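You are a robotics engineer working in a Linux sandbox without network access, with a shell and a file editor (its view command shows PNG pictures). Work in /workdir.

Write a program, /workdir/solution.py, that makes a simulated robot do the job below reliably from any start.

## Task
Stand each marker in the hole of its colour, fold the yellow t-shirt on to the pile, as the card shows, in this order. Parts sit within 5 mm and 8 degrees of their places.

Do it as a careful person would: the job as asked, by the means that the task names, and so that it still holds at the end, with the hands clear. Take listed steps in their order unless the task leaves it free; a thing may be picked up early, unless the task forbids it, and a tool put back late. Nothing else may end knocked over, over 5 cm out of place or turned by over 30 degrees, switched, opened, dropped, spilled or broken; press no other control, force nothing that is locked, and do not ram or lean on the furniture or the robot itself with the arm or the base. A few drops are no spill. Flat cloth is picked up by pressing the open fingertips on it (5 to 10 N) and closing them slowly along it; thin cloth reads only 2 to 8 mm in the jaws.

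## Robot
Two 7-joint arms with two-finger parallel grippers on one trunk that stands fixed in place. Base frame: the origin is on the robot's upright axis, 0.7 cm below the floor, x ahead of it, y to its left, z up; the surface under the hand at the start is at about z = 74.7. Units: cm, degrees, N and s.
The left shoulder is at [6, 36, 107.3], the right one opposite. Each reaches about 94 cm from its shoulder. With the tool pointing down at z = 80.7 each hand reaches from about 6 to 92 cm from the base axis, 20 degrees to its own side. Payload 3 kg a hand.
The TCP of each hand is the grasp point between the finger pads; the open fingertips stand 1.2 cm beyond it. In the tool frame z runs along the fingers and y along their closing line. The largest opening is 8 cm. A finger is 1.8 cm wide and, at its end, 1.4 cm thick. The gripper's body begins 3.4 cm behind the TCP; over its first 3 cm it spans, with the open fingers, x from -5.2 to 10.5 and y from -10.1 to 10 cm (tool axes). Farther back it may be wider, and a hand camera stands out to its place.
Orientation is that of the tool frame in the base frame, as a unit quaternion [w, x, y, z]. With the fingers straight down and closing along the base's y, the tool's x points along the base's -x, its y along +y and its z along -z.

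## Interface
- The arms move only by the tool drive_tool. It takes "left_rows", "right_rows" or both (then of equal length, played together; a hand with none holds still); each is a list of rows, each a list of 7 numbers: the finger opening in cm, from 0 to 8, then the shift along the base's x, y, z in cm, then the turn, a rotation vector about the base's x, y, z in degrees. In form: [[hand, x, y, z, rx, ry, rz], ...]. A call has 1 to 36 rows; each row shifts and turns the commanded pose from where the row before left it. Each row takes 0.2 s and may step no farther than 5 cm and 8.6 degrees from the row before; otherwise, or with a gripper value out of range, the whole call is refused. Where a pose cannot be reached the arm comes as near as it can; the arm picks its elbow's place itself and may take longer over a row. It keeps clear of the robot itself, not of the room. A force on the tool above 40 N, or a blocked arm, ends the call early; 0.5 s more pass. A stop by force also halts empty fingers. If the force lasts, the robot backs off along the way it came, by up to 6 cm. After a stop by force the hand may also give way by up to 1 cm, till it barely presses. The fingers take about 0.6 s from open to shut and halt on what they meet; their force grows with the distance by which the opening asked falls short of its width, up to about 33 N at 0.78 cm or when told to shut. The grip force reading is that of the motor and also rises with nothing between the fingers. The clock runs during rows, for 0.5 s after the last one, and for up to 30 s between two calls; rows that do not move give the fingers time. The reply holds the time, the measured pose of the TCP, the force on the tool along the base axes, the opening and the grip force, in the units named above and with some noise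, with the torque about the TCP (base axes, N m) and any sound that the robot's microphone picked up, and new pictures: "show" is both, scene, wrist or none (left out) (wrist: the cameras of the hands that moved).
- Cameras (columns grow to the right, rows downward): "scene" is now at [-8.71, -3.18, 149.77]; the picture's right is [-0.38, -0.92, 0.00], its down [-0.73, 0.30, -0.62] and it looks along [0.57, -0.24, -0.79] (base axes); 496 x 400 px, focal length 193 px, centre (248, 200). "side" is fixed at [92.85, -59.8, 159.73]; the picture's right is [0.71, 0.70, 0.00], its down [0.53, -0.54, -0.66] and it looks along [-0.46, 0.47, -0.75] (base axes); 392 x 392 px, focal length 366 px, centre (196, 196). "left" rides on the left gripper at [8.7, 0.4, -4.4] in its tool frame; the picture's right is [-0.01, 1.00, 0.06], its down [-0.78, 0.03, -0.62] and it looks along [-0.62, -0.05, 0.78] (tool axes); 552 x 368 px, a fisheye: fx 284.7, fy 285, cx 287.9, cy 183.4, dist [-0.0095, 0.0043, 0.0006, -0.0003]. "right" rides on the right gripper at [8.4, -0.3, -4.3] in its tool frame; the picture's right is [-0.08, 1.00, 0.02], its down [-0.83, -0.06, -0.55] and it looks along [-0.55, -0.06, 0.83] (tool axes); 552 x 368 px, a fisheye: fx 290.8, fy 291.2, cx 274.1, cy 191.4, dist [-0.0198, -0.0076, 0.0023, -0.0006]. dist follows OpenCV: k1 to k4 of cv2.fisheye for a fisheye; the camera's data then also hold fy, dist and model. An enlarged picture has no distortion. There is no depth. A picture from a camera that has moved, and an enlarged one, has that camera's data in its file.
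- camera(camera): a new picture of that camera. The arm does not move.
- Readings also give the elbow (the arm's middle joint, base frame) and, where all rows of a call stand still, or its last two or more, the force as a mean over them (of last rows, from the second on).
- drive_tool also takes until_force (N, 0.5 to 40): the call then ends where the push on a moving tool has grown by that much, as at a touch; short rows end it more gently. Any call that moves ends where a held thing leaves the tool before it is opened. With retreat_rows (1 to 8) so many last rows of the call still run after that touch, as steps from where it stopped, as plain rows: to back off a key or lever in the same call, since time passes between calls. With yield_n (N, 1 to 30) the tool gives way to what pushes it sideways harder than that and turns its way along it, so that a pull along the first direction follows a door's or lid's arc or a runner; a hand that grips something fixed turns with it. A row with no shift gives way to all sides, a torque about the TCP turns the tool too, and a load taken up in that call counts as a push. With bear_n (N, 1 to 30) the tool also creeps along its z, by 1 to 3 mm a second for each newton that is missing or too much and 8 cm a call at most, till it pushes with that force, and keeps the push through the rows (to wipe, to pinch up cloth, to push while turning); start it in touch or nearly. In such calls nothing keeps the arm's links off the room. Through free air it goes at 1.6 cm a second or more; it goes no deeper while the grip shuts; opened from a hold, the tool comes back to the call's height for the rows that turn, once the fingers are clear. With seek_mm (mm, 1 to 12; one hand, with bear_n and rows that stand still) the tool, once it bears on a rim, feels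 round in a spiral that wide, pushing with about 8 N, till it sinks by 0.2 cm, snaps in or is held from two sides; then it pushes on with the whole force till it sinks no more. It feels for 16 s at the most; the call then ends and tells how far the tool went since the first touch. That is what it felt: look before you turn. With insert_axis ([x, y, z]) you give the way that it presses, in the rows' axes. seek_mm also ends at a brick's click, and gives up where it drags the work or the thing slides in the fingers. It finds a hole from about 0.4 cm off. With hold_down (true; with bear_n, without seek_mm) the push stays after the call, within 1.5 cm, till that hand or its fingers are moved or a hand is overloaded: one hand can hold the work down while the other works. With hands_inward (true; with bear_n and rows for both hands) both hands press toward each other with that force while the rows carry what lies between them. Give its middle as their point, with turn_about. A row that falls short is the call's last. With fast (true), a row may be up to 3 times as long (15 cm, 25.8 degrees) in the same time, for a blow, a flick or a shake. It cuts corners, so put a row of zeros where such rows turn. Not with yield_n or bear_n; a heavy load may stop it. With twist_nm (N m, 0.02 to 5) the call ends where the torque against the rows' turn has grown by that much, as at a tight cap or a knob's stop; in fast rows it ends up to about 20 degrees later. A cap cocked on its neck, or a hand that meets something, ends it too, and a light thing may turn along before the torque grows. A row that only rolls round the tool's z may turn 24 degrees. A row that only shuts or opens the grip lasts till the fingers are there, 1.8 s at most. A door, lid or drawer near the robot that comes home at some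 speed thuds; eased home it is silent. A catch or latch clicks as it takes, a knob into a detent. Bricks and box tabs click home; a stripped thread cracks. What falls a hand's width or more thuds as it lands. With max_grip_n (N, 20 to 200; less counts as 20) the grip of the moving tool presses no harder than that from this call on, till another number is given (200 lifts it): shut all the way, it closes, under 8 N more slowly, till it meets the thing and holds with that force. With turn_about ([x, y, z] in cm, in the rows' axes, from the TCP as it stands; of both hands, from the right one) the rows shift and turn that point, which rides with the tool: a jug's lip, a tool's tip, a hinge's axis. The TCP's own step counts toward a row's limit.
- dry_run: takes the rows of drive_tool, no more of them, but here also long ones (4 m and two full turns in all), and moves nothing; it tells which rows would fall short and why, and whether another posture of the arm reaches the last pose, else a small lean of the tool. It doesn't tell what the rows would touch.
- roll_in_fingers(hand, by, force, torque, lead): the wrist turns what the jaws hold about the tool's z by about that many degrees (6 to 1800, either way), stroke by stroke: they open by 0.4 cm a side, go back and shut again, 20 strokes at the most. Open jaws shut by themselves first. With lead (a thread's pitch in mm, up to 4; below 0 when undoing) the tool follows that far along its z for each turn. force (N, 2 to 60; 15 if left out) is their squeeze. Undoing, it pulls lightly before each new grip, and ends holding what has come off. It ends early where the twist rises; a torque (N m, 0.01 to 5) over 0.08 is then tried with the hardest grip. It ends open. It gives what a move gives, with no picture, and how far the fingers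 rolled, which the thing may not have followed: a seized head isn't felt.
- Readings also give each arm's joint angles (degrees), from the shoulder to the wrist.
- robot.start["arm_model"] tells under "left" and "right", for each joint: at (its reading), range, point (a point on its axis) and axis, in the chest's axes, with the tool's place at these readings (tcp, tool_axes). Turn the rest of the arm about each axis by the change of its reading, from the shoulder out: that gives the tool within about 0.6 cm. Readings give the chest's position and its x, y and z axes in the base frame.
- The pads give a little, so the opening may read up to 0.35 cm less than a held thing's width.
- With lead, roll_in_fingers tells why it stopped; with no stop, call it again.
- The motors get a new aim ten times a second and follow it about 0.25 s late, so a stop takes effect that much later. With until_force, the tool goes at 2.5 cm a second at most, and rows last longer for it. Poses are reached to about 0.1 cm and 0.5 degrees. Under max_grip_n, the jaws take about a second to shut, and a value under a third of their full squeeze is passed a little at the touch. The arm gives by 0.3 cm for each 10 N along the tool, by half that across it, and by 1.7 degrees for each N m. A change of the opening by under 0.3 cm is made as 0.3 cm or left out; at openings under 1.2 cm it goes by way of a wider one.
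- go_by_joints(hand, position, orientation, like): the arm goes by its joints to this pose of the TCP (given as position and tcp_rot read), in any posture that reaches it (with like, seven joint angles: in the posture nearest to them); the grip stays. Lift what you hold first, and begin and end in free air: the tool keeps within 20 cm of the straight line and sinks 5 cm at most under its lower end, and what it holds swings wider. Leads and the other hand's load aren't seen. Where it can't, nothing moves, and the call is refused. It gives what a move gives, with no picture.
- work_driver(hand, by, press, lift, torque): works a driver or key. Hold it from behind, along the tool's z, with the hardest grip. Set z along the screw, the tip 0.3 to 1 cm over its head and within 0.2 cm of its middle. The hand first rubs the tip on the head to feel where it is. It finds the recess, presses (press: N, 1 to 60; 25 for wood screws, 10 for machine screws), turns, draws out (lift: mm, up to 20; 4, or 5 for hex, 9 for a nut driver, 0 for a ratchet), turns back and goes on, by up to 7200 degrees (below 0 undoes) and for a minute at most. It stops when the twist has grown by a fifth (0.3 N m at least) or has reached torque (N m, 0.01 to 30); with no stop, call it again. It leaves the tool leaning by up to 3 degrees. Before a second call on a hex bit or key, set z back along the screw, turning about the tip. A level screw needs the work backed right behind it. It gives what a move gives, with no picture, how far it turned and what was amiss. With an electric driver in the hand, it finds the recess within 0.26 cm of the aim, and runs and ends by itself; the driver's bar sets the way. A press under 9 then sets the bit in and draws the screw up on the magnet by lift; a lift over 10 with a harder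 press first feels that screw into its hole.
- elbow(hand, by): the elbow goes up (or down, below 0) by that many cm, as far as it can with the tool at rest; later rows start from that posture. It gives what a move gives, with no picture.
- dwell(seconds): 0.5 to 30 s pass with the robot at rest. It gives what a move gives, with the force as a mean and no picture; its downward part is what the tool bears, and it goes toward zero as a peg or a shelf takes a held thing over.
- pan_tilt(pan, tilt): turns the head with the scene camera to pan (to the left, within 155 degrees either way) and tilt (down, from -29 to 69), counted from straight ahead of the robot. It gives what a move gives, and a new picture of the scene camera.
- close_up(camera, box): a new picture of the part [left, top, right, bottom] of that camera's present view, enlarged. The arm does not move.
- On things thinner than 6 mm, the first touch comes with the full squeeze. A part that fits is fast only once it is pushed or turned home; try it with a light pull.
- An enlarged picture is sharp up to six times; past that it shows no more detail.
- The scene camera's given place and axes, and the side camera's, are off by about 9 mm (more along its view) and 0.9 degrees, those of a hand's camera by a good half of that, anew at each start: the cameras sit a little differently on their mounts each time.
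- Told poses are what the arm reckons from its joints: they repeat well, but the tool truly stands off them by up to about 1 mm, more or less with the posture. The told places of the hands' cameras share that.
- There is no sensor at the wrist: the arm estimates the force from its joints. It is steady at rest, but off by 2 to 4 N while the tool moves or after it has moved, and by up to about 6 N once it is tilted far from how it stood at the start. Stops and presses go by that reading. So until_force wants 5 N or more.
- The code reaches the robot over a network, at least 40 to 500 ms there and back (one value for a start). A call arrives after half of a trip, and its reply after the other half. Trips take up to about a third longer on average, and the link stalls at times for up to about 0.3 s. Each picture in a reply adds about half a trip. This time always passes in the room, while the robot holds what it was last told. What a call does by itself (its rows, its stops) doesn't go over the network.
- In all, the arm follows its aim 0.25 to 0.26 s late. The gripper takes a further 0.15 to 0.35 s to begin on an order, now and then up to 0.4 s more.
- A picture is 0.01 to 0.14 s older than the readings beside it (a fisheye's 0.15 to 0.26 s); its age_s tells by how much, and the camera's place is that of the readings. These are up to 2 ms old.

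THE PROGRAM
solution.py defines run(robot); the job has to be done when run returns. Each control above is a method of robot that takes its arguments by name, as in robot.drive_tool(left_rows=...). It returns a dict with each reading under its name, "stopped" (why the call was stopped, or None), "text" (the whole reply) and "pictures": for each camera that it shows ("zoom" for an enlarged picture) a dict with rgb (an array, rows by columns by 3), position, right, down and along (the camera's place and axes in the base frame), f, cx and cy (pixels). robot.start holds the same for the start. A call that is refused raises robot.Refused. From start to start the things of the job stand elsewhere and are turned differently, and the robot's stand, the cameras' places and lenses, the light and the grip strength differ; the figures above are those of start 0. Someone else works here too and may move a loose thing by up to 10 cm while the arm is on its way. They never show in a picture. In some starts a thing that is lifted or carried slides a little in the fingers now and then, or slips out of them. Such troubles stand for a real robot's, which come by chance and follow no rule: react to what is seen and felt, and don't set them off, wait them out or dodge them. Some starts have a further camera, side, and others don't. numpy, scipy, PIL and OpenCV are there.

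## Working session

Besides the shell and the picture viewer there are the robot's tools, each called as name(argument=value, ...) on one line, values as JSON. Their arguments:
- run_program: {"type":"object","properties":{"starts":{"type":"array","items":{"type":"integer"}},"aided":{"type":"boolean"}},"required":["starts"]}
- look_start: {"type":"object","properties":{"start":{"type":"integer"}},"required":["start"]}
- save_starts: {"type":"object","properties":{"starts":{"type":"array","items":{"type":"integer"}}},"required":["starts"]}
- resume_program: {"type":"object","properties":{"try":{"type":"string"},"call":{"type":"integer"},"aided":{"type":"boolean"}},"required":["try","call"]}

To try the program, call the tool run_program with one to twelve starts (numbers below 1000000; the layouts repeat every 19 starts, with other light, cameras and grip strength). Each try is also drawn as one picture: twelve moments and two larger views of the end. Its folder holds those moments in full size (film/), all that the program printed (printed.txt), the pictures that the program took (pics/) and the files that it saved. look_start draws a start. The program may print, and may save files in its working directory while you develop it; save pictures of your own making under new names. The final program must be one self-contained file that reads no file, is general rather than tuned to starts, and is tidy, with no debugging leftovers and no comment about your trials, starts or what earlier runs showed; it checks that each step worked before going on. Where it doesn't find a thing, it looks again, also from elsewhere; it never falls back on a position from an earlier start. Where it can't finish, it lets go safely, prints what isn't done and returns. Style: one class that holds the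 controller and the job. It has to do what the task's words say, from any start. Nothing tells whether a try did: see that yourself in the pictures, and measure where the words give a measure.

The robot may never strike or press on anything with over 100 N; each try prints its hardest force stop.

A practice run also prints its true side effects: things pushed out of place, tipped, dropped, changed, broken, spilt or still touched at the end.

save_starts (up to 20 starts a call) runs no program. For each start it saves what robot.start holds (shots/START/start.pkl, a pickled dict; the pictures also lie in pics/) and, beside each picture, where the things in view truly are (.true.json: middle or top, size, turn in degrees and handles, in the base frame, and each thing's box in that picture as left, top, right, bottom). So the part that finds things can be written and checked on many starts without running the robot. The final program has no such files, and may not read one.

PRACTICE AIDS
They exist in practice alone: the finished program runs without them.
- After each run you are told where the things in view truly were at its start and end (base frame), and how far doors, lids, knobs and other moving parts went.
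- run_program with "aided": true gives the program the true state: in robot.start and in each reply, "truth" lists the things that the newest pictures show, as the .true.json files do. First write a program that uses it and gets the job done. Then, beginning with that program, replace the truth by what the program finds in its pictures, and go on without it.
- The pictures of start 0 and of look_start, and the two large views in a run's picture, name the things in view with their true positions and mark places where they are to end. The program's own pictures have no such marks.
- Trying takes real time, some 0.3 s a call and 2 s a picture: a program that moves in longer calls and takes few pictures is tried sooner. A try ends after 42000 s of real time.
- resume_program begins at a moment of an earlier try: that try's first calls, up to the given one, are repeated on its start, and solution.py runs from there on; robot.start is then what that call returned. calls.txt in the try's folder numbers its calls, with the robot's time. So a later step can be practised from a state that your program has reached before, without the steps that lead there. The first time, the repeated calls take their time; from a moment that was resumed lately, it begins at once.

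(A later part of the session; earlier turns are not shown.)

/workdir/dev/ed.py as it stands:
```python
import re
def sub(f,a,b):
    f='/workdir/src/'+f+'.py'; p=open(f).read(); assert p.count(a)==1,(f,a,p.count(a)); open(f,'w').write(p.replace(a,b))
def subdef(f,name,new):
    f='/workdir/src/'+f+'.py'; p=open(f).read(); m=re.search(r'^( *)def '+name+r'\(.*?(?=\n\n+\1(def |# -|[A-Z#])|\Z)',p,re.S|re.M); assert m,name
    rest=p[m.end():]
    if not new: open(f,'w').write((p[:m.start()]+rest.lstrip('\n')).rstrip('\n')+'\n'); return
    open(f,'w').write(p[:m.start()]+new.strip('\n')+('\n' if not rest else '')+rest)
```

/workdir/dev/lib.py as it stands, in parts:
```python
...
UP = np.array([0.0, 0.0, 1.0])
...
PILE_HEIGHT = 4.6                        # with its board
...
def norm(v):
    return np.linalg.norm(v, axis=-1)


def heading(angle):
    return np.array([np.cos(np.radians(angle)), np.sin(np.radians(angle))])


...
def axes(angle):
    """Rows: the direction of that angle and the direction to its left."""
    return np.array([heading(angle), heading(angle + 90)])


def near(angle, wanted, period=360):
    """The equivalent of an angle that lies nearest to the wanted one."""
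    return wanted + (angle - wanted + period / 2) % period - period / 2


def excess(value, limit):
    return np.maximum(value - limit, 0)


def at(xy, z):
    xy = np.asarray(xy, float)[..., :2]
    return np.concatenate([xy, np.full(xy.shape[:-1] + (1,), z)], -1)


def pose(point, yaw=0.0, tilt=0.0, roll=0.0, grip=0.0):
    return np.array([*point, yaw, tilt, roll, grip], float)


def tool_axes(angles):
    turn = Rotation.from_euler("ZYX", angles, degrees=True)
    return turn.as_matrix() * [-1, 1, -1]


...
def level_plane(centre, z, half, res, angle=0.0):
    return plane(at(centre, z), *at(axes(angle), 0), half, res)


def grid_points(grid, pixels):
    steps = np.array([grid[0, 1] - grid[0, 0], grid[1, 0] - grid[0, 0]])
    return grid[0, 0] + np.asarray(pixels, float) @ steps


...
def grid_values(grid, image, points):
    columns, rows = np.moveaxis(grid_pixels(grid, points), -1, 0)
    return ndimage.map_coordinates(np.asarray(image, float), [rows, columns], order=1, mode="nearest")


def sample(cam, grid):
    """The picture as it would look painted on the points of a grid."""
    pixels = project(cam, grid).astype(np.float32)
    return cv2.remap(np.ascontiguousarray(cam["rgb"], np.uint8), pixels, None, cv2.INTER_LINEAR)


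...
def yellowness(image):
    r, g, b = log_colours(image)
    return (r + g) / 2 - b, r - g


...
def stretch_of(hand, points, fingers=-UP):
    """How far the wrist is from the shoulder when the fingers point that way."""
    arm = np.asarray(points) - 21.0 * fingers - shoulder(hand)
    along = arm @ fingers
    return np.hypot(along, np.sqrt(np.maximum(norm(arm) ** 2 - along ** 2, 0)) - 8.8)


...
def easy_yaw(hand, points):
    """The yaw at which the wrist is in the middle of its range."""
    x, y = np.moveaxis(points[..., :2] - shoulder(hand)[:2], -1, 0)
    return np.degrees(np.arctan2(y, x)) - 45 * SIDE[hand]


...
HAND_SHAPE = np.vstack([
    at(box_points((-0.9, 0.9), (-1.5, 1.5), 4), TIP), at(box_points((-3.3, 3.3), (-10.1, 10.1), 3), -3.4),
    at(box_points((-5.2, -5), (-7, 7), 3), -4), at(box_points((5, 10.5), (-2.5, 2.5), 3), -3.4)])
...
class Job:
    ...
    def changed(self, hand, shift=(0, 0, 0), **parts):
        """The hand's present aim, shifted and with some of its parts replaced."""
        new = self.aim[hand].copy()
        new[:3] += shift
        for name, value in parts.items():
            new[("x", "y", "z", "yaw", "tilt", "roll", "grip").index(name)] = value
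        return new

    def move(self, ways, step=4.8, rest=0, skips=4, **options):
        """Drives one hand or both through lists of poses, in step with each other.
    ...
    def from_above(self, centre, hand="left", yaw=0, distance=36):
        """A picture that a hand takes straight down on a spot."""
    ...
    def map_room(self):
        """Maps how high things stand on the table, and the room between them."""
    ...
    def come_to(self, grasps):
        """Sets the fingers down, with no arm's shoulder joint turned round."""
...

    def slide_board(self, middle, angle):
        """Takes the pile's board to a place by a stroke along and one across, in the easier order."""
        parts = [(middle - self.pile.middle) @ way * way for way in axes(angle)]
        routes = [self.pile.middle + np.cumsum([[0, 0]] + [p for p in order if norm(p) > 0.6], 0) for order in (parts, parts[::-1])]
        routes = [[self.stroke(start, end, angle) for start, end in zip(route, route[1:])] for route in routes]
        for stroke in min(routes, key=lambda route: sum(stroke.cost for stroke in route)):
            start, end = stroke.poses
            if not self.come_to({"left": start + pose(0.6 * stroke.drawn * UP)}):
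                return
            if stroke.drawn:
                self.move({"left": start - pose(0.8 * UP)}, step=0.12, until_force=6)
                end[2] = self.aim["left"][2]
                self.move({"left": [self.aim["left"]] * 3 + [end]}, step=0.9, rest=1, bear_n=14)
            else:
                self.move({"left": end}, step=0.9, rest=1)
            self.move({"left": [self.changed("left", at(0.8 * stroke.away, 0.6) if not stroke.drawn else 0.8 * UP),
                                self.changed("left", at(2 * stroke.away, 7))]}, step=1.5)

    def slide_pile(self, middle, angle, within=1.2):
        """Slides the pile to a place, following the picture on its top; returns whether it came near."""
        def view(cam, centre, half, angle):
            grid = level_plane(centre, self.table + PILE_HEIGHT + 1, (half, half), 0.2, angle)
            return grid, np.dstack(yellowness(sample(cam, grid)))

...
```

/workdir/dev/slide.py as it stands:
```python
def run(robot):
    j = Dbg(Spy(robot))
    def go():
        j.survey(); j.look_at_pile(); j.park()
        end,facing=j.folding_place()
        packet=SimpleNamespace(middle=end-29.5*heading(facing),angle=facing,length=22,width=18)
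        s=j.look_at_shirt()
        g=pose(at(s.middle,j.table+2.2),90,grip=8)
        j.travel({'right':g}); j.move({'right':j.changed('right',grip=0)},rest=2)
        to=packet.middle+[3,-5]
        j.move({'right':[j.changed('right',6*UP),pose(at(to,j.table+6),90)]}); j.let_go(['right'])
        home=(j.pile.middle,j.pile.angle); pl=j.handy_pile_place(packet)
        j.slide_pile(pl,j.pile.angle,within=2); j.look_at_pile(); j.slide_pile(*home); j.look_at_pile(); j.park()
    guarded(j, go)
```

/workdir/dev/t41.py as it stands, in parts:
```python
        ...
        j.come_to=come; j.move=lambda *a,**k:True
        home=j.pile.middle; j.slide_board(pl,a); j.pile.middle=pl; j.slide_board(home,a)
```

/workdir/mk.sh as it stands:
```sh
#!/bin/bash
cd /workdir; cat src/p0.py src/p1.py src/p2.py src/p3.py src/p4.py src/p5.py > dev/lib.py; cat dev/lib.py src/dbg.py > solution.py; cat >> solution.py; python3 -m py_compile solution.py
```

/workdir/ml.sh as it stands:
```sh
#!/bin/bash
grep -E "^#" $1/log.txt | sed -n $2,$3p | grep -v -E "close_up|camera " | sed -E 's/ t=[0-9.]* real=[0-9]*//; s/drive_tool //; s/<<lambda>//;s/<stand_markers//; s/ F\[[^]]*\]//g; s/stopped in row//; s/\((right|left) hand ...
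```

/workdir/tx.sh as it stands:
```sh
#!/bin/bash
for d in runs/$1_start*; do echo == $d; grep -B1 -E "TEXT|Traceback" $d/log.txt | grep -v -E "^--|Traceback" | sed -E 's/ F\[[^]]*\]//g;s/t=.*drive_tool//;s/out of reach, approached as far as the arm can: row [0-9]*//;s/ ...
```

```bash
cd /workdir; for d in runs/039_*; do echo == $d $(grep feel_table $d/log.txt | sed -n 3p | sed -E 's/.*r\[([^]]*)\].*/\1/'); grep -E "^DRAW|^SLID|slide_board|Error" -A0 --no-group-separator $d/log.txt | sed -E 's/array//g; s/np.float64//g; s/([0-9]\.[0-9][0-9])[0-9]+/\1/g; s/t=.*drive_tool//; s/.name.: .shirt board., //; s/.size.*.yaw.//; s/, .tilt.*//; s/slide_board<//g; s/stopped in//; s/the force on the tool//' | cut -c1-190; done
```

```text
== runs/039_start100 49.36, -41.32, 74.49
DRAW (([49.91, 29.02]), 33.69) [48.52 54.54] 33.69 {'centre': [48.4, 54.6, 73.5], : -58.0
#41  travel<come_to<slide_board l[61.53, 63.07, 74.82] F[-1.9, 2.5, 0.3] gap8.01 q[-28, 62, 2, 67, 2, 87, 6] 
#42  slide_pile l[49.16, 54.75, 74.95] F[0.5, 0.5, 2.3] gap8.01 q[-30, 39, 5, 112, 2, 64, 7] 
#43  slide_pile l[50.78, 55.84, 81.92] F[-1.1, 0.2, -0.5] gap8.01 q[-30, 33, 5, 110, 2, 73, 7] 
#44  travel<come_to<slide_board l[29.82, 59.04, 74.84] F[-1.3, 1.8, 0.3] gap8.01 q[-20, 21, -21, 154, 73, 29, -168] 
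#45  slide_pile l[42.92, 39.08, 74.89] F[-3.3, 4.5, 4.4] gap7.99 q[-1, 22, 0, 149, 97, 16, -153] 
#46  slide_pile l[41.89, 40.74, 81.79] F[-0.6, 1.9, -0.5] gap8.01 q[-1, 6, -3, 159, 73, 18, -131] 
SLID True (([49.91, 29.02]), 33.69) [50.11 29.35] 35.69 {'centre': [50.0, 29.5, 73.5], : -55.0
DRAW (([48.52, 54.54]), 33.69) [50.24 29.34] 36.86 {'centre': [50.0, 29.5, 73.5], : -55.0
#53  travel<come_to<slide_board l[57.77, 17.78, 74.84] F[0.3, -1.0, 1.6] gap8.01 q[2, 52, 27, 96, -40, 77, -7] 
#54  slide_pile l[44.56, 37.67, 74.96] F[0.8, -3.0, 3.4] gap8.01 q[-17, 30, 22, 136, -50, 54, -8] 
#55  slide_pile l[45.61, 36.12, 81.88] F[-0.8, -0.3, 0.4] gap8.01 q[-18, 20, 26, 138, -41, 60, -15] 
#56  travel<come_to<slide_board l[48.01, 53.96, 76.29] F[0.7, 0.6, 8.0] gap0.0 q[-31, 28, 6, 130, 0, 41, -171] 
#57  slide_pile l[48.09, 54.05, 76.21] F[-0.6, 1.2, 6.5] gap0.0 q[-31, 29, 6, 130, 0, 41, -171] STOP  row 6 (left hand):  changed by as much as was asked; the commanded pose now lies on the 
#58  slide_pile l[51.13, 56.09, 74.71] F[-1.8, 1.0, 5.4] gap0.0 q[-31, 35, 6, 120, -1, 46, -171] STOP  row 10 (left hand):  passed its limit at 47 N (the readings are from after the stop); t
#59  slide_pile l[52.7, 57.17, 81.59] F[-0.4, 1.0, 0.3] gap0.0 q[-32, 28, 7, 118, 0, 55, -171] 
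DRAW (([48.52, 54.54]), 33.69) [40.62 49.18] 35.69 {'centre': [38.2, 47.8, 73.5], : -57.0
#64  travel<come_to<slide_board l[50.45, 55.77, 76.0] F[-0.4, -0.7, 1.7] gap0.0 q[-19, 32, -6, 123, 9, 45, -178] 
#65  slide_pile l[50.54, 55.85, 74.84] F[0.0, 1.5, 6.3] gap0.0 q[-19, 34, -5, 123, 10, 44, -178] 
#66  slide_pile l[50.79, 56.04, 74.71] F[0.3, 0.1, 4.1] gap0.0 q[-19, 34, -5, 121, 9, 45, -178] STOP  row 6 (left hand):  passed its limit at 49 N (the readings are from after the stop); the
#67  slide_pile l[52.37, 57.09, 81.58] F[-2.4, 0.8, -0.2] gap0.0 q[-20, 28, -6, 119, 7, 54, -177] 
DRAW (([48.52, 54.54]), 33.69) [41.9  49.96] 35.69 {'centre': [38.2, 47.7, 73.5], : -57.0
#72  travel<come_to<slide_board l[51.57, 56.58, 75.95] F[-1.3, 1.4, 1.4] gap0.0 q[-11, 34, -14, 120, 15, 48, -182] 
#73  slide_pile l[51.61, 56.55, 74.7] F[-2.5, 0.6, 2.4] gap0.0 q[-12, 36, -13, 119, 15, 47, -182] 
#74  slide_pile l[51.81, 56.67, 74.7] F[-2.6, 0.1, 5.6] gap0.0 q[-12, 37, -13, 118, 15, 48, -182] STOP  row 6 (left hand):  passed its limit at 48 N (the readings are from after the stop); t
#75  slide_pile l[53.47, 57.77, 81.58] F[-1.7, -0.1, -0.1] gap0.0 q[-12, 30, -14, 116, 12, 57, -180] 
DRAW (([48.52, 54.54]), 33.69) [42.53 50.3 ] 35.69 {'centre': [38.2, 47.7, 73.5], : -57.0
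#80  travel<come_to<slide_board l[52.32, 56.92, 76.02] F[-1.7, -0.1, 0.4] gap0.0 q[-3, 37, -21, 118, 22, 50, -186] 
#81  slide_pile l[52.24, 56.95, 74.71] F[-2.9, -0.2, 2.5] gap0.0 q[-4, 39, -21, 117, 22, 49, -187] STOP  row 12 (left hand):  changed by as much as was asked; the commanded pose now lies on 
#82  slide_pile l[52.48, 57.1, 74.71] F[-1.6, -1.4, 2.9] gap0.02 q[-5, 39, -20, 116, 22, 50, -186] STOP  row 6 (left hand):  passed its limit at 49 N (the readings are from after the stop); 
#83  slide_pile l[54.08, 58.2, 81.62] F[-1.2, 0.1, -1.1] gap0.0 q[-4, 32, -22, 114, 17, 58, -184] 
SLID False (([48.52, 54.54]), 33.69) [43.15 50.61] 35.69 {'centre': [38.2, 47.7, 73.5], : -57.0
== runs/039_start101 52.64, -44.8, 75.55
DRAW (([51.61, 32.06]), 17.92) [65.69 50.28] 17.92 {'centre': [65.4, 50.4, 74.6], : -74.0
#41  travel<come_to<slide_board l[80.56, 54.98, 75.76] F[1.5, -0.5, -0.7] gap8.0 q[-32, 77, 38, 49, -40, 68, -164] 
#42  slide_pile l[60.61, 48.55, 75.74] F[1.4, -0.1, -0.5] gap8.0 q[-57, 48, 43, 116, -50, 41, -143] 
#43  slide_pile l[62.49, 49.13, 82.71] F[2.2, -0.5, -1.2] gap8.0 q[-61, 42, 49, 115, -43, 48, -148] 
#44  travel<come_to<slide_board l[44.13, 57.3, 91.27] F[-0.3, 1.0, -1.5] gap8.0 q[-63, 7, 24, 137, 32, 60, 39] 
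#45  travel<come_to<slide_board l[43.65, 57.53, 76.04] F[-0.7, 2.0, 0.3] gap8.0 q[-63, 30, 23, 136, 37, 38, 33] 
#46  slide_pile l[48.24, 43.27, 76.04] F[-1.0, 3.4, 1.2] gap8.0 q[-56, 31, 36, 142, 51, 24, 36] 
#47  slide_pile l[47.57, 45.14, 82.95] F[-0.3, 0.9, -1.3] gap8.0 q[-60, 16, 38, 146, 49, 36, 41] 
SLID True (([51.61, 32.06]), 17.92) [51.96 31.8 ] 21.92 {'centre': [51.5, 32.0, 74.6], : -70.0
DRAW (([65.69, 50.28]), 17.92) [51.76 31.73] 21.03 {'centre': [51.5, 32.0, 74.6], : -70.0
#54  travel<come_to<slide_board l[56.1, 19.23, 75.88] F[2.2, -1.8, 1.6] gap8.0 q[-13, 53, 44, 105, -60, 80, -9] 
#55  slide_pile l[51.41, 33.78, 75.96] F[2.6, -3.4, 3.5] gap8.0 q[-31, 41, 43, 126, -67, 68, -12] 
#56  slide_pile l[52.0, 31.95, 82.87] F[1.5, -1.5, 1.0] gap8.0 q[-34, 33, 50, 127, -58, 72, -17] 
#57  travel<come_to<slide_board l[59.19, 47.9, 77.29] F[1.6, 0.1, 9.8] gap0.0 q[-64, 52, 52, 115, -52, 53, -143] 
#58  slide_pile l[59.27, 47.89, 77.37] F[2.0, -0.8, 7.6] gap0.0 q[-64, 52, 52, 115, -52, 53, -143] STOP  row 6 (left hand):  changed by as much as was asked; the commanded pose now lies on t
#59  slide_pile l[63.33, 49.34, 75.7] F[-2.1, -0.1, 3.2] gap0.0 q[-58, 57, 49, 105, -51, 56, -145] STOP  row 11 (left hand):  passed its limit at 48 N (the readings are from after the stop);
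#60  slide_pile l[65.26, 49.92, 82.68] F[1.1, -0.4, -0.1] gap0.0 q[-60, 52, 54, 102, -45, 62, -149] 
DRAW (([65.69, 50.28]), 17.92) [50.63 45.46] 19.92 {'centre': [47.8, 44.8, 74.6], : -73.0
#65  travel<come_to<slide_board l[61.72, 49.13, 77.0] F[2.0, 0.0, -1.3] gap0.0 q[-49, 45, 37, 111, -35, 47, -154] 
#66  slide_pile l[61.73, 49.1, 75.7] F[1.1, -0.3, 1.9] gap0.0 q[-48, 46, 36, 110, -36, 46, -153] 
#67  slide_pile l[61.89, 49.04, 75.72] F[1.9, -1.0, 2.6] gap0.99 q[-48, 47, 36, 110, -36, 47, -153] STOP  row 5 (left hand):  passed its limit at 41 N (the readings are from after the stop);
#68  slide_pile l[63.82, 49.72, 82.58] F[0.2, 0.5, -1.0] gap0.0 q[-50, 41, 40, 107, -31, 54, -156] 
DRAW (([65.69, 50.28]), 17.92) [52.33 46.09] 19.92 {'centre': [47.8, 44.8, 74.6], : -73.0
#73  travel<come_to<slide_board l[63.49, 49.71, 76.97] F[1.9, 0.2, 0.2] gap0.0 q[-39, 43, 26, 107, -25, 46, -160] 
#74  slide_pile l[63.5, 49.79, 75.72] F[1.2, 0.2, -0.1] gap0.0 q[-39, 45, 26, 107, -26, 45, -160] STOP  row 12 (left hand):  changed by as much as was asked; the commanded pose now lies on t
#75  slide_pile l[63.74, 49.81, 75.71] F[2.1, -0.3, 2.3] gap0.0 q[-38, 45, 26, 106, -26, 46, -160] STOP  row 6 (left hand):  passed its limit at 50 N (the readings are from after the stop); 
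#76  slide_pile l[65.59, 50.45, 82.61] F[2.1, -0.7, -1.5] gap0.0 q[-40, 40, 29, 103, -22, 54, -162] 
DRAW (([65.69, 50.28]), 17.92) [53.82 46.62] 19.92 {'centre': [47.8, 44.8, 74.6], : -73.0
#81  travel<come_to<slide_board l[64.89, 50.1, 76.91] F[2.2, 0.0, 0.2] gap0.0 q[-32, 43, 19, 104, -18, 46, -165] 
#82  slide_pile l[64.94, 50.14, 75.71] F[3.3, -0.2, 3.7] gap0.0 q[-32, 45, 19, 104, -18, 45, -164] 
#83  slide_pile l[65.09, 50.25, 75.71] F[-0.2, 1.3, 3.9] gap0.99 q[-32, 45, 19, 103, -18, 46, -164] STOP  row 6 (left hand):  passed its limit at 40 N (the readings are from after the stop);
#84  slide_pile l[67.08, 50.89, 82.64] F[1.7, -0.9, -1.2] gap0.0 q[-33, 40, 21, 100, -16, 54, -166] 
SLID False (([65.69, 50.28]), 17.92) [55.15 47.11] 19.92 {'centre': [47.8, 44.8, 74.6], : -73.0
== runs/039_start102 52.65, -52.82, 75.75
DRAW (([48.13, 30.34]), 24.30) [42.36 43.1 ] 24.30 {'centre': [42.2, 43.1, 74.8], : -67.0
#39  travel<come_to<slide_board l[36.85, 54.98, 76.11] F[-0.1, 1.8, 0.4] gap7.99 q[-7, 20, -23, 151, 69, 30, -161] 
#40  slide_pile l[43.48, 40.42, 76.2] F[-1.5, 3.8, 2.6] gap7.99 q[5, 20, -9, 150, 83, 21, -150] 
#41  slide_pile l[42.64, 42.24, 83.08] F[0.7, 0.6, -1.2] gap7.99 q[6, 4, -15, 158, 59, 23, -130] 
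SLID True (([48.13, 30.34]), 24.30) [48.58 30.79] 26.30 {'centre': [48.3, 30.8, 74.8], : -64.0
DRAW (([42.36, 43.1 ]), 24.30) [48.49 30.72] 26.56 {'centre': [48.3, 30.8, 74.8], : -64.0
#48  travel<come_to<slide_board l[53.68, 19.04, 76.15] F[0.7, -0.6, 0.9] gap7.99 q[8, 41, 19, 110, -38, 68, -13] 
#49  slide_pile l[47.18, 33.36, 76.21] F[2.8, -4.4, 2.4] gap7.99 q[-3, 28, 15, 134, -47, 54, -14] 
#50  slide_pile l[48.05, 31.58, 83.18] F[0.8, 0.0, -0.9] gap7.99 q[-3, 19, 18, 134, -39, 60, -20] 
SLID True (([42.36, 43.1 ]), 24.30) [43.18 43.26] 24.30 {'centre': [43.0, 43.4, 74.8], : -66.0
== runs/039_start105 45.77, -62.63, 74.61
DRAW (([46.61, 24.48]), 32.00) [56.78 30.84] 32.00 {'centre': [56.7, 31.0, 73.7], : -59.0
#40  travel<come_to<slide_board l[70.72, 39.62, 74.92] F[-0.7, -1.5, -0.6] gap8.01 q[-28, 58, 29, 83, -18, 63, -144] 
#41  slide_pile l[58.92, 32.26, 75.09] F[2.2, 0.6, 2.8] gap8.01 q[-32, 44, 33, 116, -18, 45, -137] 
#42  slide_pile l[60.56, 33.36, 81.98] F[-0.3, -0.4, -0.4] gap8.01 q[-35, 37, 36, 114, -14, 54, -139] 
SLID True (([46.61, 24.48]), 32.00) [46.55 24.2 ] 34.00 {'centre': [46.6, 24.3, 73.7], : -58.0
DRAW (([56.78, 30.84]), 32.00) [46.58 24.09] 33.11 {'centre': [46.6, 24.3, 73.7], : -58.0
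#49  travel<come_to<slide_board l[57.27, 30.73, 76.27] F[1.5, -0.4, 4.3] gap0.0 q[-29, 39, 31, 120, -13, 44, -138] 
#50  slide_pile l[57.18, 30.75, 75.51] F[0.9, -0.9, 0.3] gap0.0 q[-28, 40, 30, 119, -13, 43, -138] STOP  row 9 (left hand):  changed by as much as was asked; the commanded pose now lies on t
#51  slide_pile l[67.49, 36.99, 75.47] F[-5.6, -3.3, 21.7] gap0.0 q[-26, 52, 27, 94, -15, 57, -144] 
#52  slide_pile l[69.02, 38.19, 81.48] F[0.0, -1.3, -0.2] gap0.0 q[-28, 48, 29, 91, -13, 64, -145] 
SLID True (([56.78, 30.84]), 32.00) [55.9  30.86] 28.00 {'centre': [55.6, 31.0, 73.7], : -62.0
== runs/039_start108 48.33, -58.26, 74.51
DRAW (([44.49, 34.99]), 26.56) [51.65 38.56] 26.56 {'centre': [51.5, 38.7, 73.6], : -64.0
#39  travel<come_to<slide_board l[66.36, 45.92, 75.01] F[1.1, -1.6, -0.4] gap8.01 q[-17, 60, 7, 71, 3, 84, 14] 
#40  slide_pile l[57.34, 41.51, 75.05] F[2.5, 0.1, 3.6] gap8.01 q[-17, 44, 8, 102, 5, 68, 14] 
#41  slide_pile l[59.16, 42.34, 82.03] F[0.8, -1.6, -0.8] gap8.01 q[-17, 39, 8, 100, 5, 77, 14] 
SLID True (([44.49, 34.99]), 26.56) [44.59 34.81] 28.56 {'centre': [44.5, 34.9, 73.6], : -63.0
DRAW (([51.65, 38.56]), 26.56) [44.7  34.81] 27.82 {'centre': [44.5, 34.9, 73.6], : -63.0
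#48  travel<come_to<slide_board l[55.78, 40.34, 76.29] F[-0.5, 0.6, 4.0] gap0.0 q[-15, 33, 8, 121, 2, 45, -163] 
#49  slide_pile l[55.72, 40.29, 75.44] F[0.8, -1.1, 1.0] gap0.0 q[-15, 34, 8, 121, 2, 44, -163] STOP  row 10 (left hand):  changed by as much as was asked; the commanded pose now lies on the
#50  slide_pile l[62.51, 43.54, 75.37] F[-9.1, -7.0, 24.1] gap0.0 q[-16, 43, 8, 104, 1, 52, -164] 
#51  slide_pile l[64.27, 44.63, 81.36] F[-0.2, 0.0, -0.8] gap0.0 q[-17, 38, 8, 101, 0, 60, -164] 
SLID True (([51.65, 38.56]), 26.56) [51.8  38.08] 28.56 {'centre': [51.4, 38.1, 73.6], : -63.0
== runs/039_start111 52.97, -35.12, 75.44
DRAW (([48.88, 40.23]), -24.94) [57.74 59.27] -24.94 {'centre': [57.7, 59.3, 74.5], : -116.0
#40  travel<come_to<slide_board l[62.84, 70.83, 75.9] F[0.0, -0.3, -0.8] gap8.0 q[-56, 60, 30, 78, -18, 65, -140] 
#41  slide_pile l[53.28, 50.07, 75.9] F[1.4, 0.7, 1.9] gap8.0 q[-60, 39, 37, 126, -17, 38, -126] 
#42  slide_pile l[54.07, 51.84, 82.85] F[1.4, -1.1, -1.3] gap8.0 q[-66, 32, 43, 125, -11, 47, -130] 
SLID True (([48.88, 40.23]), -24.94) [49.3  40.71] -22.94 {'centre': [49.3, 40.8, 74.5], : -115.0
DRAW (([57.74, 59.27]), -24.94) [49.36 40.72] -23.62 {'centre': [49.3, 40.8, 74.5], : -115.0
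#49  travel<come_to<slide_board l[43.96, 29.4, 75.94] F[3.0, -3.6, 0.7] gap8.0 q[-99, -40, 125, 154, -36, 7, -48] 
#50  slide_pile l[53.41, 49.63, 76.01] F[3.8, -5.4, 3.4] gap7.96 q[-132, -53, 122, 141, -45, -12, -61] 
#51  slide_pile l[52.54, 47.88, 82.94] F[3.6, -0.9, -0.3] gap8.0 q[-124, -37, 114, 147, -49, -1, -66] 
SLID True (([57.74, 59.27]), -24.94) [57.88 58.72] -24.94 {'centre': [57.8, 58.7, 74.5], : -115.0
== runs/039_start112 47.43, -35.69, 74.49
DRAW (([52.02, 45.85]), -23.19) [57.14 57.8 ] -23.19 {'centre': [57.1, 58.0, 73.6], : -114.0
#40  travel<come_to<slide_board l[62.38, 70.25, 74.88] F[-0.3, 0.2, 2.3] gap7.99 q[-54, 59, 27, 80, -14, 62, -140] 
#41  slide_pile l[56.44, 56.54, 74.94] F[2.2, 3.2, 2.0] gap7.99 q[-56, 44, 31, 114, -13, 44, -132] 
#42  slide_pile l[57.2, 58.35, 81.89] F[-0.7, 0.4, -0.8] gap7.99 q[-60, 37, 34, 113, -10, 52, -134] 
SLID True (([52.02, 45.85]), -23.19) [52.53 46.08] -21.19 {'centre': [52.3, 46.3, 73.6], : -113.0
DRAW (([57.14, 57.8 ]), -23.19) [52.46 45.9 ] -20.55 {'centre': [52.3, 46.3, 73.6], : -113.0
#49  travel<come_to<slide_board l[47.15, 33.72, 74.94] F[0.2, 0.9, 3.6] gap7.99 q[-29, 32, 38, 143, -96, 52, -21] 
#50  slide_pile l[52.9, 47.27, 75.0] F[-0.1, -3.4, 4.6] gap7.99 q[-39, 33, 28, 135, -104, 43, -32] 
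#51  slide_pile l[52.12, 45.48, 81.9] F[-1.5, 0.3, -0.3] gap7.99 q[-41, 20, 34, 142, -93, 40, -39] 
SLID True (([57.14, 57.8 ]), -23.19) [57.09 57.16] -21.19 {'centre': [57.0, 57.5, 73.6], : -113.0
== runs/039_start113 45.3, -56.3, 75.1
DRAW (([56.18, 29.58]), -14.03) [58.61 39.28] -14.03 {'centre': [58.6, 39.5, 74.2], : -106.0
#39  travel<come_to<slide_board l[61.84, 52.06, 75.7] F[-1.2, -1.5, 3.4] gap8.01 q[-29, 47, 6, 98, 26, 62, 34] 
#40  slide_pile l[58.91, 40.47, 75.74] F[-0.7, -0.6, 5.5] gap8.01 q[-23, 39, 10, 114, 33, 51, 36] 
#41  slide_pile l[59.34, 42.39, 82.66] F[-2.2, -2.7, 2.1] gap8.01 q[-24, 31, 9, 115, 31, 58, 38] 
SLID True (([56.18, 29.58]), -14.03) [56.42 29.74] -12.03 {'centre': [56.5, 30.0, 74.2], : -104.0
DRAW (([58.61, 39.28]), -14.03) [56.49 29.85] -13.13 {'centre': [56.5, 30.0, 74.2], : -104.0
#48  travel<come_to<slide_board l[53.41, 17.3, 75.68] F[3.1, 0.2, 0.2] gap8.01 q[4, 38, 26, 120, -65, 59, -24] 
#49  slide_pile l[56.27, 28.54, 75.78] F[4.4, -3.1, 2.7] gap8.01 q[-5, 35, 21, 125, -73, 51, -29] 
#50  slide_pile l[55.83, 26.64, 82.7] F[3.3, 0.4, 0.1] gap8.01 q[-6, 25, 26, 128, -64, 54, -35] 
SLID True (([58.61, 39.28]), -14.03) [58.79 38.9 ] -14.03 {'centre': [58.7, 39.0, 74.2], : -104.0
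== runs/039_start115 46.4, -71.85, 74.99
SLID True (([46.49, 17.91]), 30.96) [46.49 17.91] 30.96 None
SLID True (([46.49, 17.91]), 30.96) [46.45 17.81] 30.96 {'centre': [46.5, 18.1, 74.0], : -61.0
```

```bash
cd /workdir/dev; cat > e42.py <<'E'
from ed import *
subdef('p5','stroke','''
    def board_corner(self):
        """A bare spot on the pile's board, by its left shoulder, in the pile's axes."""
        return np.array([self.pile.rims[0] - 1.5, self.pile.rims[90] - 1.4])

    def stroke(self, start, shift, angle):
        """How the left hand slides the pile's board by a shift in its own axes, and at what cost.

        The open fingertips push an edge of the board; only toward the collar the shut ones draw it by a corner.
        """
        drawn, turn = shift[0] > 0, 0 if shift[0] else -90 * np.sign(shift[1])
        end, away = start + shift @ axes(angle), heading(angle + turn)
        out = self.board_corner() @ axes(angle) if drawn else (self.pile.rims[turn] + 0.5) * away
        options = []
        for tilt, cost in ((-20, 0.5), (36, 1.0 * drawn), (-10, 3), (-4, 5)):
            yaw = near(angle + turn + 180 * (tilt < 0), easy_yaw("left", end + out))
            tool = tool_axes([yaw, tilt, 0])
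            shape = HAND_SHAPE @ tool.T
            points = at([start + out + 2 * away * (not drawn), end + out], self.table + 0.2 + 1.2 * drawn - shape[:, 2].min())
            stretch = stretch_of("left", points, tool[:, 2])
            cost += (excess(32, stretch) + 2 * excess(stretch, 68) + excess(np.abs(yaw - easy_yaw("left", points)), 145)).sum()
            cost += 20 * grid_values(self.map_grid, self.tall, points[:, None] + shape).max()
            options.append(SimpleNamespace(cost=cost, drawn=drawn, away=away, end=end,
                                           poses=[pose(p, yaw, tilt, grip=0 if drawn else 8) for p in points]))
        return min(options, key=lambda option: option.cost)
''')
subdef('p5','slide_board','''
    def slide_board(self, middle, angle):
        """Makes the first of the strokes, in their easier order, that take the pile to a place; returns where it leads."""
        ahead, left = (middle - self.pile.middle) @ axes(angle).T
        slant = ahead * (ahead > 0.9) * self.board_corner()[1] / self.board_corner()[0]
        shifts = [np.array(s) for s in ((ahead, slant), (0, left - slant)) if norm(s) > 0.9]
        routes = [[self.stroke(self.pile.middle, shift, angle)] for shift in shifts]
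        if len(shifts) == 2:
            for route, shift in zip(routes, shifts[::-1]):
                route.append(self.stroke(route[0].end, shift, angle))
        stroke = min(routes, key=lambda route: sum(stroke.cost for stroke in route))[0]
        start, end = stroke.poses
        if self.come_to({"left": start}):
            if not stroke.drawn:
                self.move({"left": [end, end, end + pose(at(stroke.away, 0))]}, step=0.9)
            else:
                self.move({"left": start - pose(1.3 * UP)}, step=0.12, until_force=8)
                end[2] = self.aim["left"][2]
                if 0.3 < start[2] - end[2] < 1.15:
                    self.move({"left": [self.aim["left"]] * 3 + [end]}, step=0.9, rest=1, bear_n=14)
            self.move({"left": [self.changed("left", 0.8 * UP), self.changed("left", at(1.5 * stroke.away, 7))]}, step=1.5)
        return stroke.end
''')
subdef('p5','slide_pile','''
    def slide_pile(self, middle, angle, within=1.3):
        """Slides the pile to a place, following the picture on its top; returns whether it came near."""
        def view(cam, centre, half, angle):
            grid = level_plane(centre, self.table + PILE_HEIGHT + 1, (half, half), 0.2, angle)
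            return grid, np.dstack(yellowness(sample(cam, grid)))

        def follow(spot):
            cam, matches = self.from_above(spot), []
            for turn in angle + np.arange(-40, 41, 2):
                grid, seen = view(cam, spot, 20 + norm(spot - self.pile.middle), turn)
                _, score, _, corner = cv2.minMaxLoc(cv2.matchTemplate(seen, top, cv2.TM_CCOEFF_NORMED))
                matches.append((score, turn, grid_points(grid, np.add(corner, len(top) / 2))[:2]))
            _, self.pile.angle, self.pile.middle = max(matches, key=lambda match: match[0])
            self.pile_spot = self.pile.middle
            return norm(spot - self.pile.middle) < 3

        top = view(self.from_above(self.pile.middle), self.pile.middle, 12, self.pile.angle)[1]
        for more in np.arange(0, 1.5, 0.2):
            if norm(middle - self.pile.middle) > within + more and not follow(self.slide_board(middle, angle)):
                follow(self.pile.middle)
        self.map_room()
        return norm(middle - self.pile.middle) < 4 and abs(angle - self.pile.angle) < 20
''')
E
python3 e42.py; cd ..; ./mk.sh < dev/slide.py; cd dev; python3 - <<'E'
s=open('t41.py').read()
s=s.replace("home=j.pile.middle; j.slide_board(pl,a); j.pile.middle=pl; j.slide_board(home,a)","""home=j.pile.middle
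        for m in (pl,home):
            while norm(m-j.pile.middle)>1.3: j.pile.middle=j.slide_board(m,a)""")
open('t41.py','w').write(s)
E
python3 t41.py | grep -B1 -A4 -e "->" | cut -c1-150
```

```text
Traceback (most recent call last):
  File "/workdir/dev/t41.py", line 10, in <module>
    j.pile=j.pile_in(remounted(load(P[k]),j.mount['left']),j.pile.middle); j.map_room()
                                                                           ~~~~~~~~~~^^
  File "/workdir/dev/lib.py", line 1164, in map_room
    along, across = np.moveaxis(np.abs((grid - self.pile.middle) @ axes(self.pile.angle).T), -1, 0)
                                               ^^^^^^^^^^^^^^^^
AttributeError: 'NoneType' object has no attribute 'middle'
```

run_program(starts=[100,101,105,108,62,63], aided=true)

```text
start 100: the program ran to its end; ended at 172 s after 69 calls; force stops 0; side effects: none; picture: runs/040_start100/film.png
truly, at the start (base frame, cm): fabric marker middle [47.0, -20.9, 74.5], turned -138.0 degrees; fabric marker middle [52.1, -19.6, 74.5], turned -166.0 degrees; fabric marker middle [41.2, -21.1, 74.5], turned 24.0 degrees; yellow t-shirt middle [39.0, 18.2, 76.5], its own corners (two of the hem, then the upper outer ends) [[42.5, 23.3, 73.4], [38.1, 17.0, 74.8], [30.2, 23.1, 73.7], [48.8, 11.9, 73.4]], the middle of its top edge [31.4, 20.5, 73.4], 19% lying open; folding card middle [86.7, 20.4, 86.5], turned -83.0 degrees; marker board middle [50.5, -19.6, 73.6], turned -86.0 degrees; marker stand middle [59.8, -19.0, 75.8], turned -86.0 degrees
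truly, at the end (base frame, cm): fabric marker middle [47.0, -20.9, 74.5], turned -138.0 degrees; fabric marker middle [52.1, -19.6, 74.5], turned -166.0 degrees; fabric marker middle [41.2, -21.1, 74.5], turned 24.0 degrees; yellow t-shirt middle [36.5, -5.7, 76.3], its own corners (two of the hem, then the upper outer ends) [[40.4, -2.9, 73.4], [36.7, -8.3, 75.5], [31.0, 2.1, 73.4], [46.1, -8.8, 73.4]], the middle of its top edge [29.5, -2.2, 73.4], 18% lying open

start 101: the program ran to its end; ended at 205 s after 80 calls; force stops 0; side effects: none; picture: runs/040_start101/film.png
truly, at the start (base frame, cm): fabric marker middle [48.9, -24.5, 75.6], turned 7.0 degrees; fabric marker middle [55.2, -24.5, 75.6], turned -24.0 degrees; fabric marker middle [43.5, -22.9, 75.6], turned -7.0 degrees; yellow t-shirt middle [54.6, 16.4, 77.5], its own corners (two of the hem, then the upper outer ends) [[46.7, 16.6, 74.5], [54.0, 16.9, 74.4], [58.7, 6.2, 74.4], [49.8, 24.5, 74.4]], the middle of its top edge [62.8, 13.5, 74.8], 20% lying open; marker board middle [53.0, -23.6, 74.6], turned -95.0 degrees; marker stand middle [61.8, -24.5, 76.9], turned -95.0 degrees; folded t-shirt middle [65.7, 50.2, 77.9]; folded t-shirt middle [65.9, 50.6, 75.9]
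truly, at the end (base frame, cm): fabric marker middle [48.9, -24.5, 75.6], turned 7.0 degrees; fabric marker middle [55.2, -24.5, 75.6], turned -24.0 degrees; fabric marker middle [43.5, -22.9, 75.6], turned -7.0 degrees; yellow t-shirt middle [40.5, -13.4, 76.9], its own corners (two of the hem, then the upper outer ends) [[32.0, -13.4, 74.5], [40.4, -16.1, 74.7], [50.3, -14.3, 75.2], [32.5, -6.1, 74.4]], the middle of its top edge [47.8, -7.3, 74.9], 28% lying open

start 105: the program ran to its end; ended at 168 s after 68 calls; force stops 1, the hardest at 47 N; side effects: none; picture: runs/040_start105/film.png
truly, at the start (base frame, cm): fabric marker middle [43.3, -42.3, 74.7], turned -3.0 degrees; fabric marker middle [48.3, -42.9, 74.7], turned 14.0 degrees; fabric marker middle [37.1, -43.6, 74.7], turned -168.0 degrees; yellow t-shirt middle [44.8, -1.6, 76.6], its own corners (two of the hem, then the upper outer ends) [[36.9, -2.1, 73.5], [44.1, -1.2, 73.5], [49.7, -11.5, 73.5], [39.3, 6.1, 73.5]], the middle of its top edge [53.2, -3.9, 73.9], 20% lying open; marker board middle [46.8, -42.3, 73.7], turned -84.0 degrees; marker stand middle [55.7, -41.4, 76.2], turned -84.0 degrees
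truly, at the end (base frame, cm): fabric marker middle [43.3, -42.3, 74.7], turned -3.0 degrees; fabric marker middle [48.3, -42.9, 74.7], turned 14.0 degrees; fabric marker middle [37.1, -43.6, 74.7], turned -168.0 degrees; yellow t-shirt middle [43.1, -23.9, 76.1], its own corners (two of the hem, then the upper outer ends) [[33.2, -30.4, 73.5], [43.9, -26.1, 76.6], [51.5, -23.4, 73.5], [35.6, -15.2, 73.5]], the middle of its top edge [48.1, -23.9, 73.5], 23% lying open

start 108: the program ran to its end; ended at 150 s after 61 calls; force stops 0; side effects: none; picture: runs/040_start108/film.png
truly, at the start (base frame, cm): fabric marker middle [43.6, -36.3, 74.6], turned -7.0 degrees; fabric marker middle [49.8, -38.3, 74.6], turned 167.0 degrees; fabric marker middle [39.1, -37.1, 74.6], turned -22.0 degrees; yellow t-shirt middle [44.5, 3.3, 76.5], its own corners (two of the hem, then the upper outer ends) [[36.7, 2.2, 73.4], [43.8, 3.7, 73.4], [50.1, -6.2, 73.4], [38.5, 10.5, 73.4]], the middle of its top edge [53.0, 1.7, 73.8], 20% lying open; marker board middle [48.9, -36.9, 73.6], turned -95.0 degrees; folding card middle [89.4, -2.7, 86.5], turned -97.0 degrees; marker stand middle [58.0, -37.6, 75.9], turned -95.0 degrees
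truly, at the end (base frame, cm): fabric marker middle [43.6, -36.3, 74.6], turned -7.0 degrees; fabric marker middle [49.8, -38.3, 74.6], turned 167.0 degrees; fabric marker middle [39.1, -37.1, 74.6], turned -22.0 degrees; yellow t-shirt middle [42.9, -18.6, 76.4], its own corners (two of the hem, then the upper outer ends) [[35.5, -24.6, 73.4], [44.2, -19.7, 74.7], [53.1, -16.9, 73.4], [34.7, -12.3, 73.4]], the middle of its top edge [50.5, -16.7, 73.6], 22% lying open

start 62: the program ran to its end; ended at 163 s after 68 calls; force stops 0; side effects: none; picture: runs/040_start62/film.png
truly, at the start (base frame, cm): fabric marker middle [47.0, -20.9, 74.5], turned -138.0 degrees; fabric marker middle [52.1, -19.6, 74.5], turned -166.0 degrees; fabric marker middle [41.2, -21.1, 74.5], turned 24.0 degrees; yellow t-shirt middle [39.0, 18.2, 76.5], its own corners (two of the hem, then the upper outer ends) [[42.5, 23.3, 73.4], [38.1, 17.0, 74.8], [30.2, 23.1, 73.7], [48.8, 11.9, 73.4]], the middle of its top edge [31.4, 20.5, 73.4], 19% lying open; folding card middle [86.7, 20.4, 86.5], turned -83.0 degrees; marker stand middle [59.8, -19.0, 75.8], turned -86.0 degrees; marker board middle [50.5, -19.6, 73.6], turned -86.0 degrees; tea towel middle [70.1, -59.1, 75.0], its own corners [[58.9, -64.4, 73.3], [67.2, -58.7, 73.4], [78.5, -64.4, 73.3], [66.4, -49.1, 73.3]], 24% lying open
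truly, at the end (base frame, cm): fabric marker middle [47.0, -20.9, 74.5], turned -138.0 degrees; fabric marker middle [52.1, -19.6, 74.5], turned -166.0 degrees; fabric marker middle [41.2, -21.1, 74.5], turned 24.0 degrees; yellow t-shirt middle [35.8, -16.0, 75.8], its own corners (two of the hem, then the upper outer ends) [[37.4, -10.6, 74.0], [35.5, -19.2, 73.9], [26.5, -12.3, 73.4], [47.9, -9.3, 73.4]], the middle of its top edge [26.5, -16.7, 73.4], 23% lying open

start 63: the program ran to its end; ended at 145 s after 62 calls; force stops 0; side effects: none; picture: runs/040_start63/film.png
truly, at the start (base frame, cm): fabric marker middle [48.9, -24.5, 75.6], turned 7.0 degrees; fabric marker middle [55.2, -24.5, 75.6], turned -24.0 degrees; fabric marker middle [43.5, -22.9, 75.6], turned -7.0 degrees; yellow t-shirt middle [54.6, 16.4, 77.5], its own corners (two of the hem, then the upper outer ends) [[46.7, 16.6, 74.5], [54.0, 16.9, 74.4], [58.7, 6.2, 74.4], [49.8, 24.5, 74.4]], the middle of its top edge [62.8, 13.5, 74.8], 20% lying open; marker stand middle [61.8, -24.5, 76.9], turned -95.0 degrees; marker board middle [53.0, -23.6, 74.6], turned -95.0 degrees
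truly, at the end (base frame, cm): fabric marker middle [48.9, -24.5, 75.6], turned 7.0 degrees; fabric marker middle [55.2, -24.5, 75.6], turned -24.0 degrees; fabric marker middle [43.5, -22.9, 75.6], turned -7.0 degrees; yellow t-shirt middle [37.4, -23.9, 77.1], its own corners (two of the hem, then the upper outer ends) [[31.0, -23.3, 75.0], [37.8, -25.6, 75.2], [44.0, -30.6, 75.0], [32.0, -22.1, 74.4]], the middle of its top edge [43.2, -20.6, 76.3], 19% lying open
```

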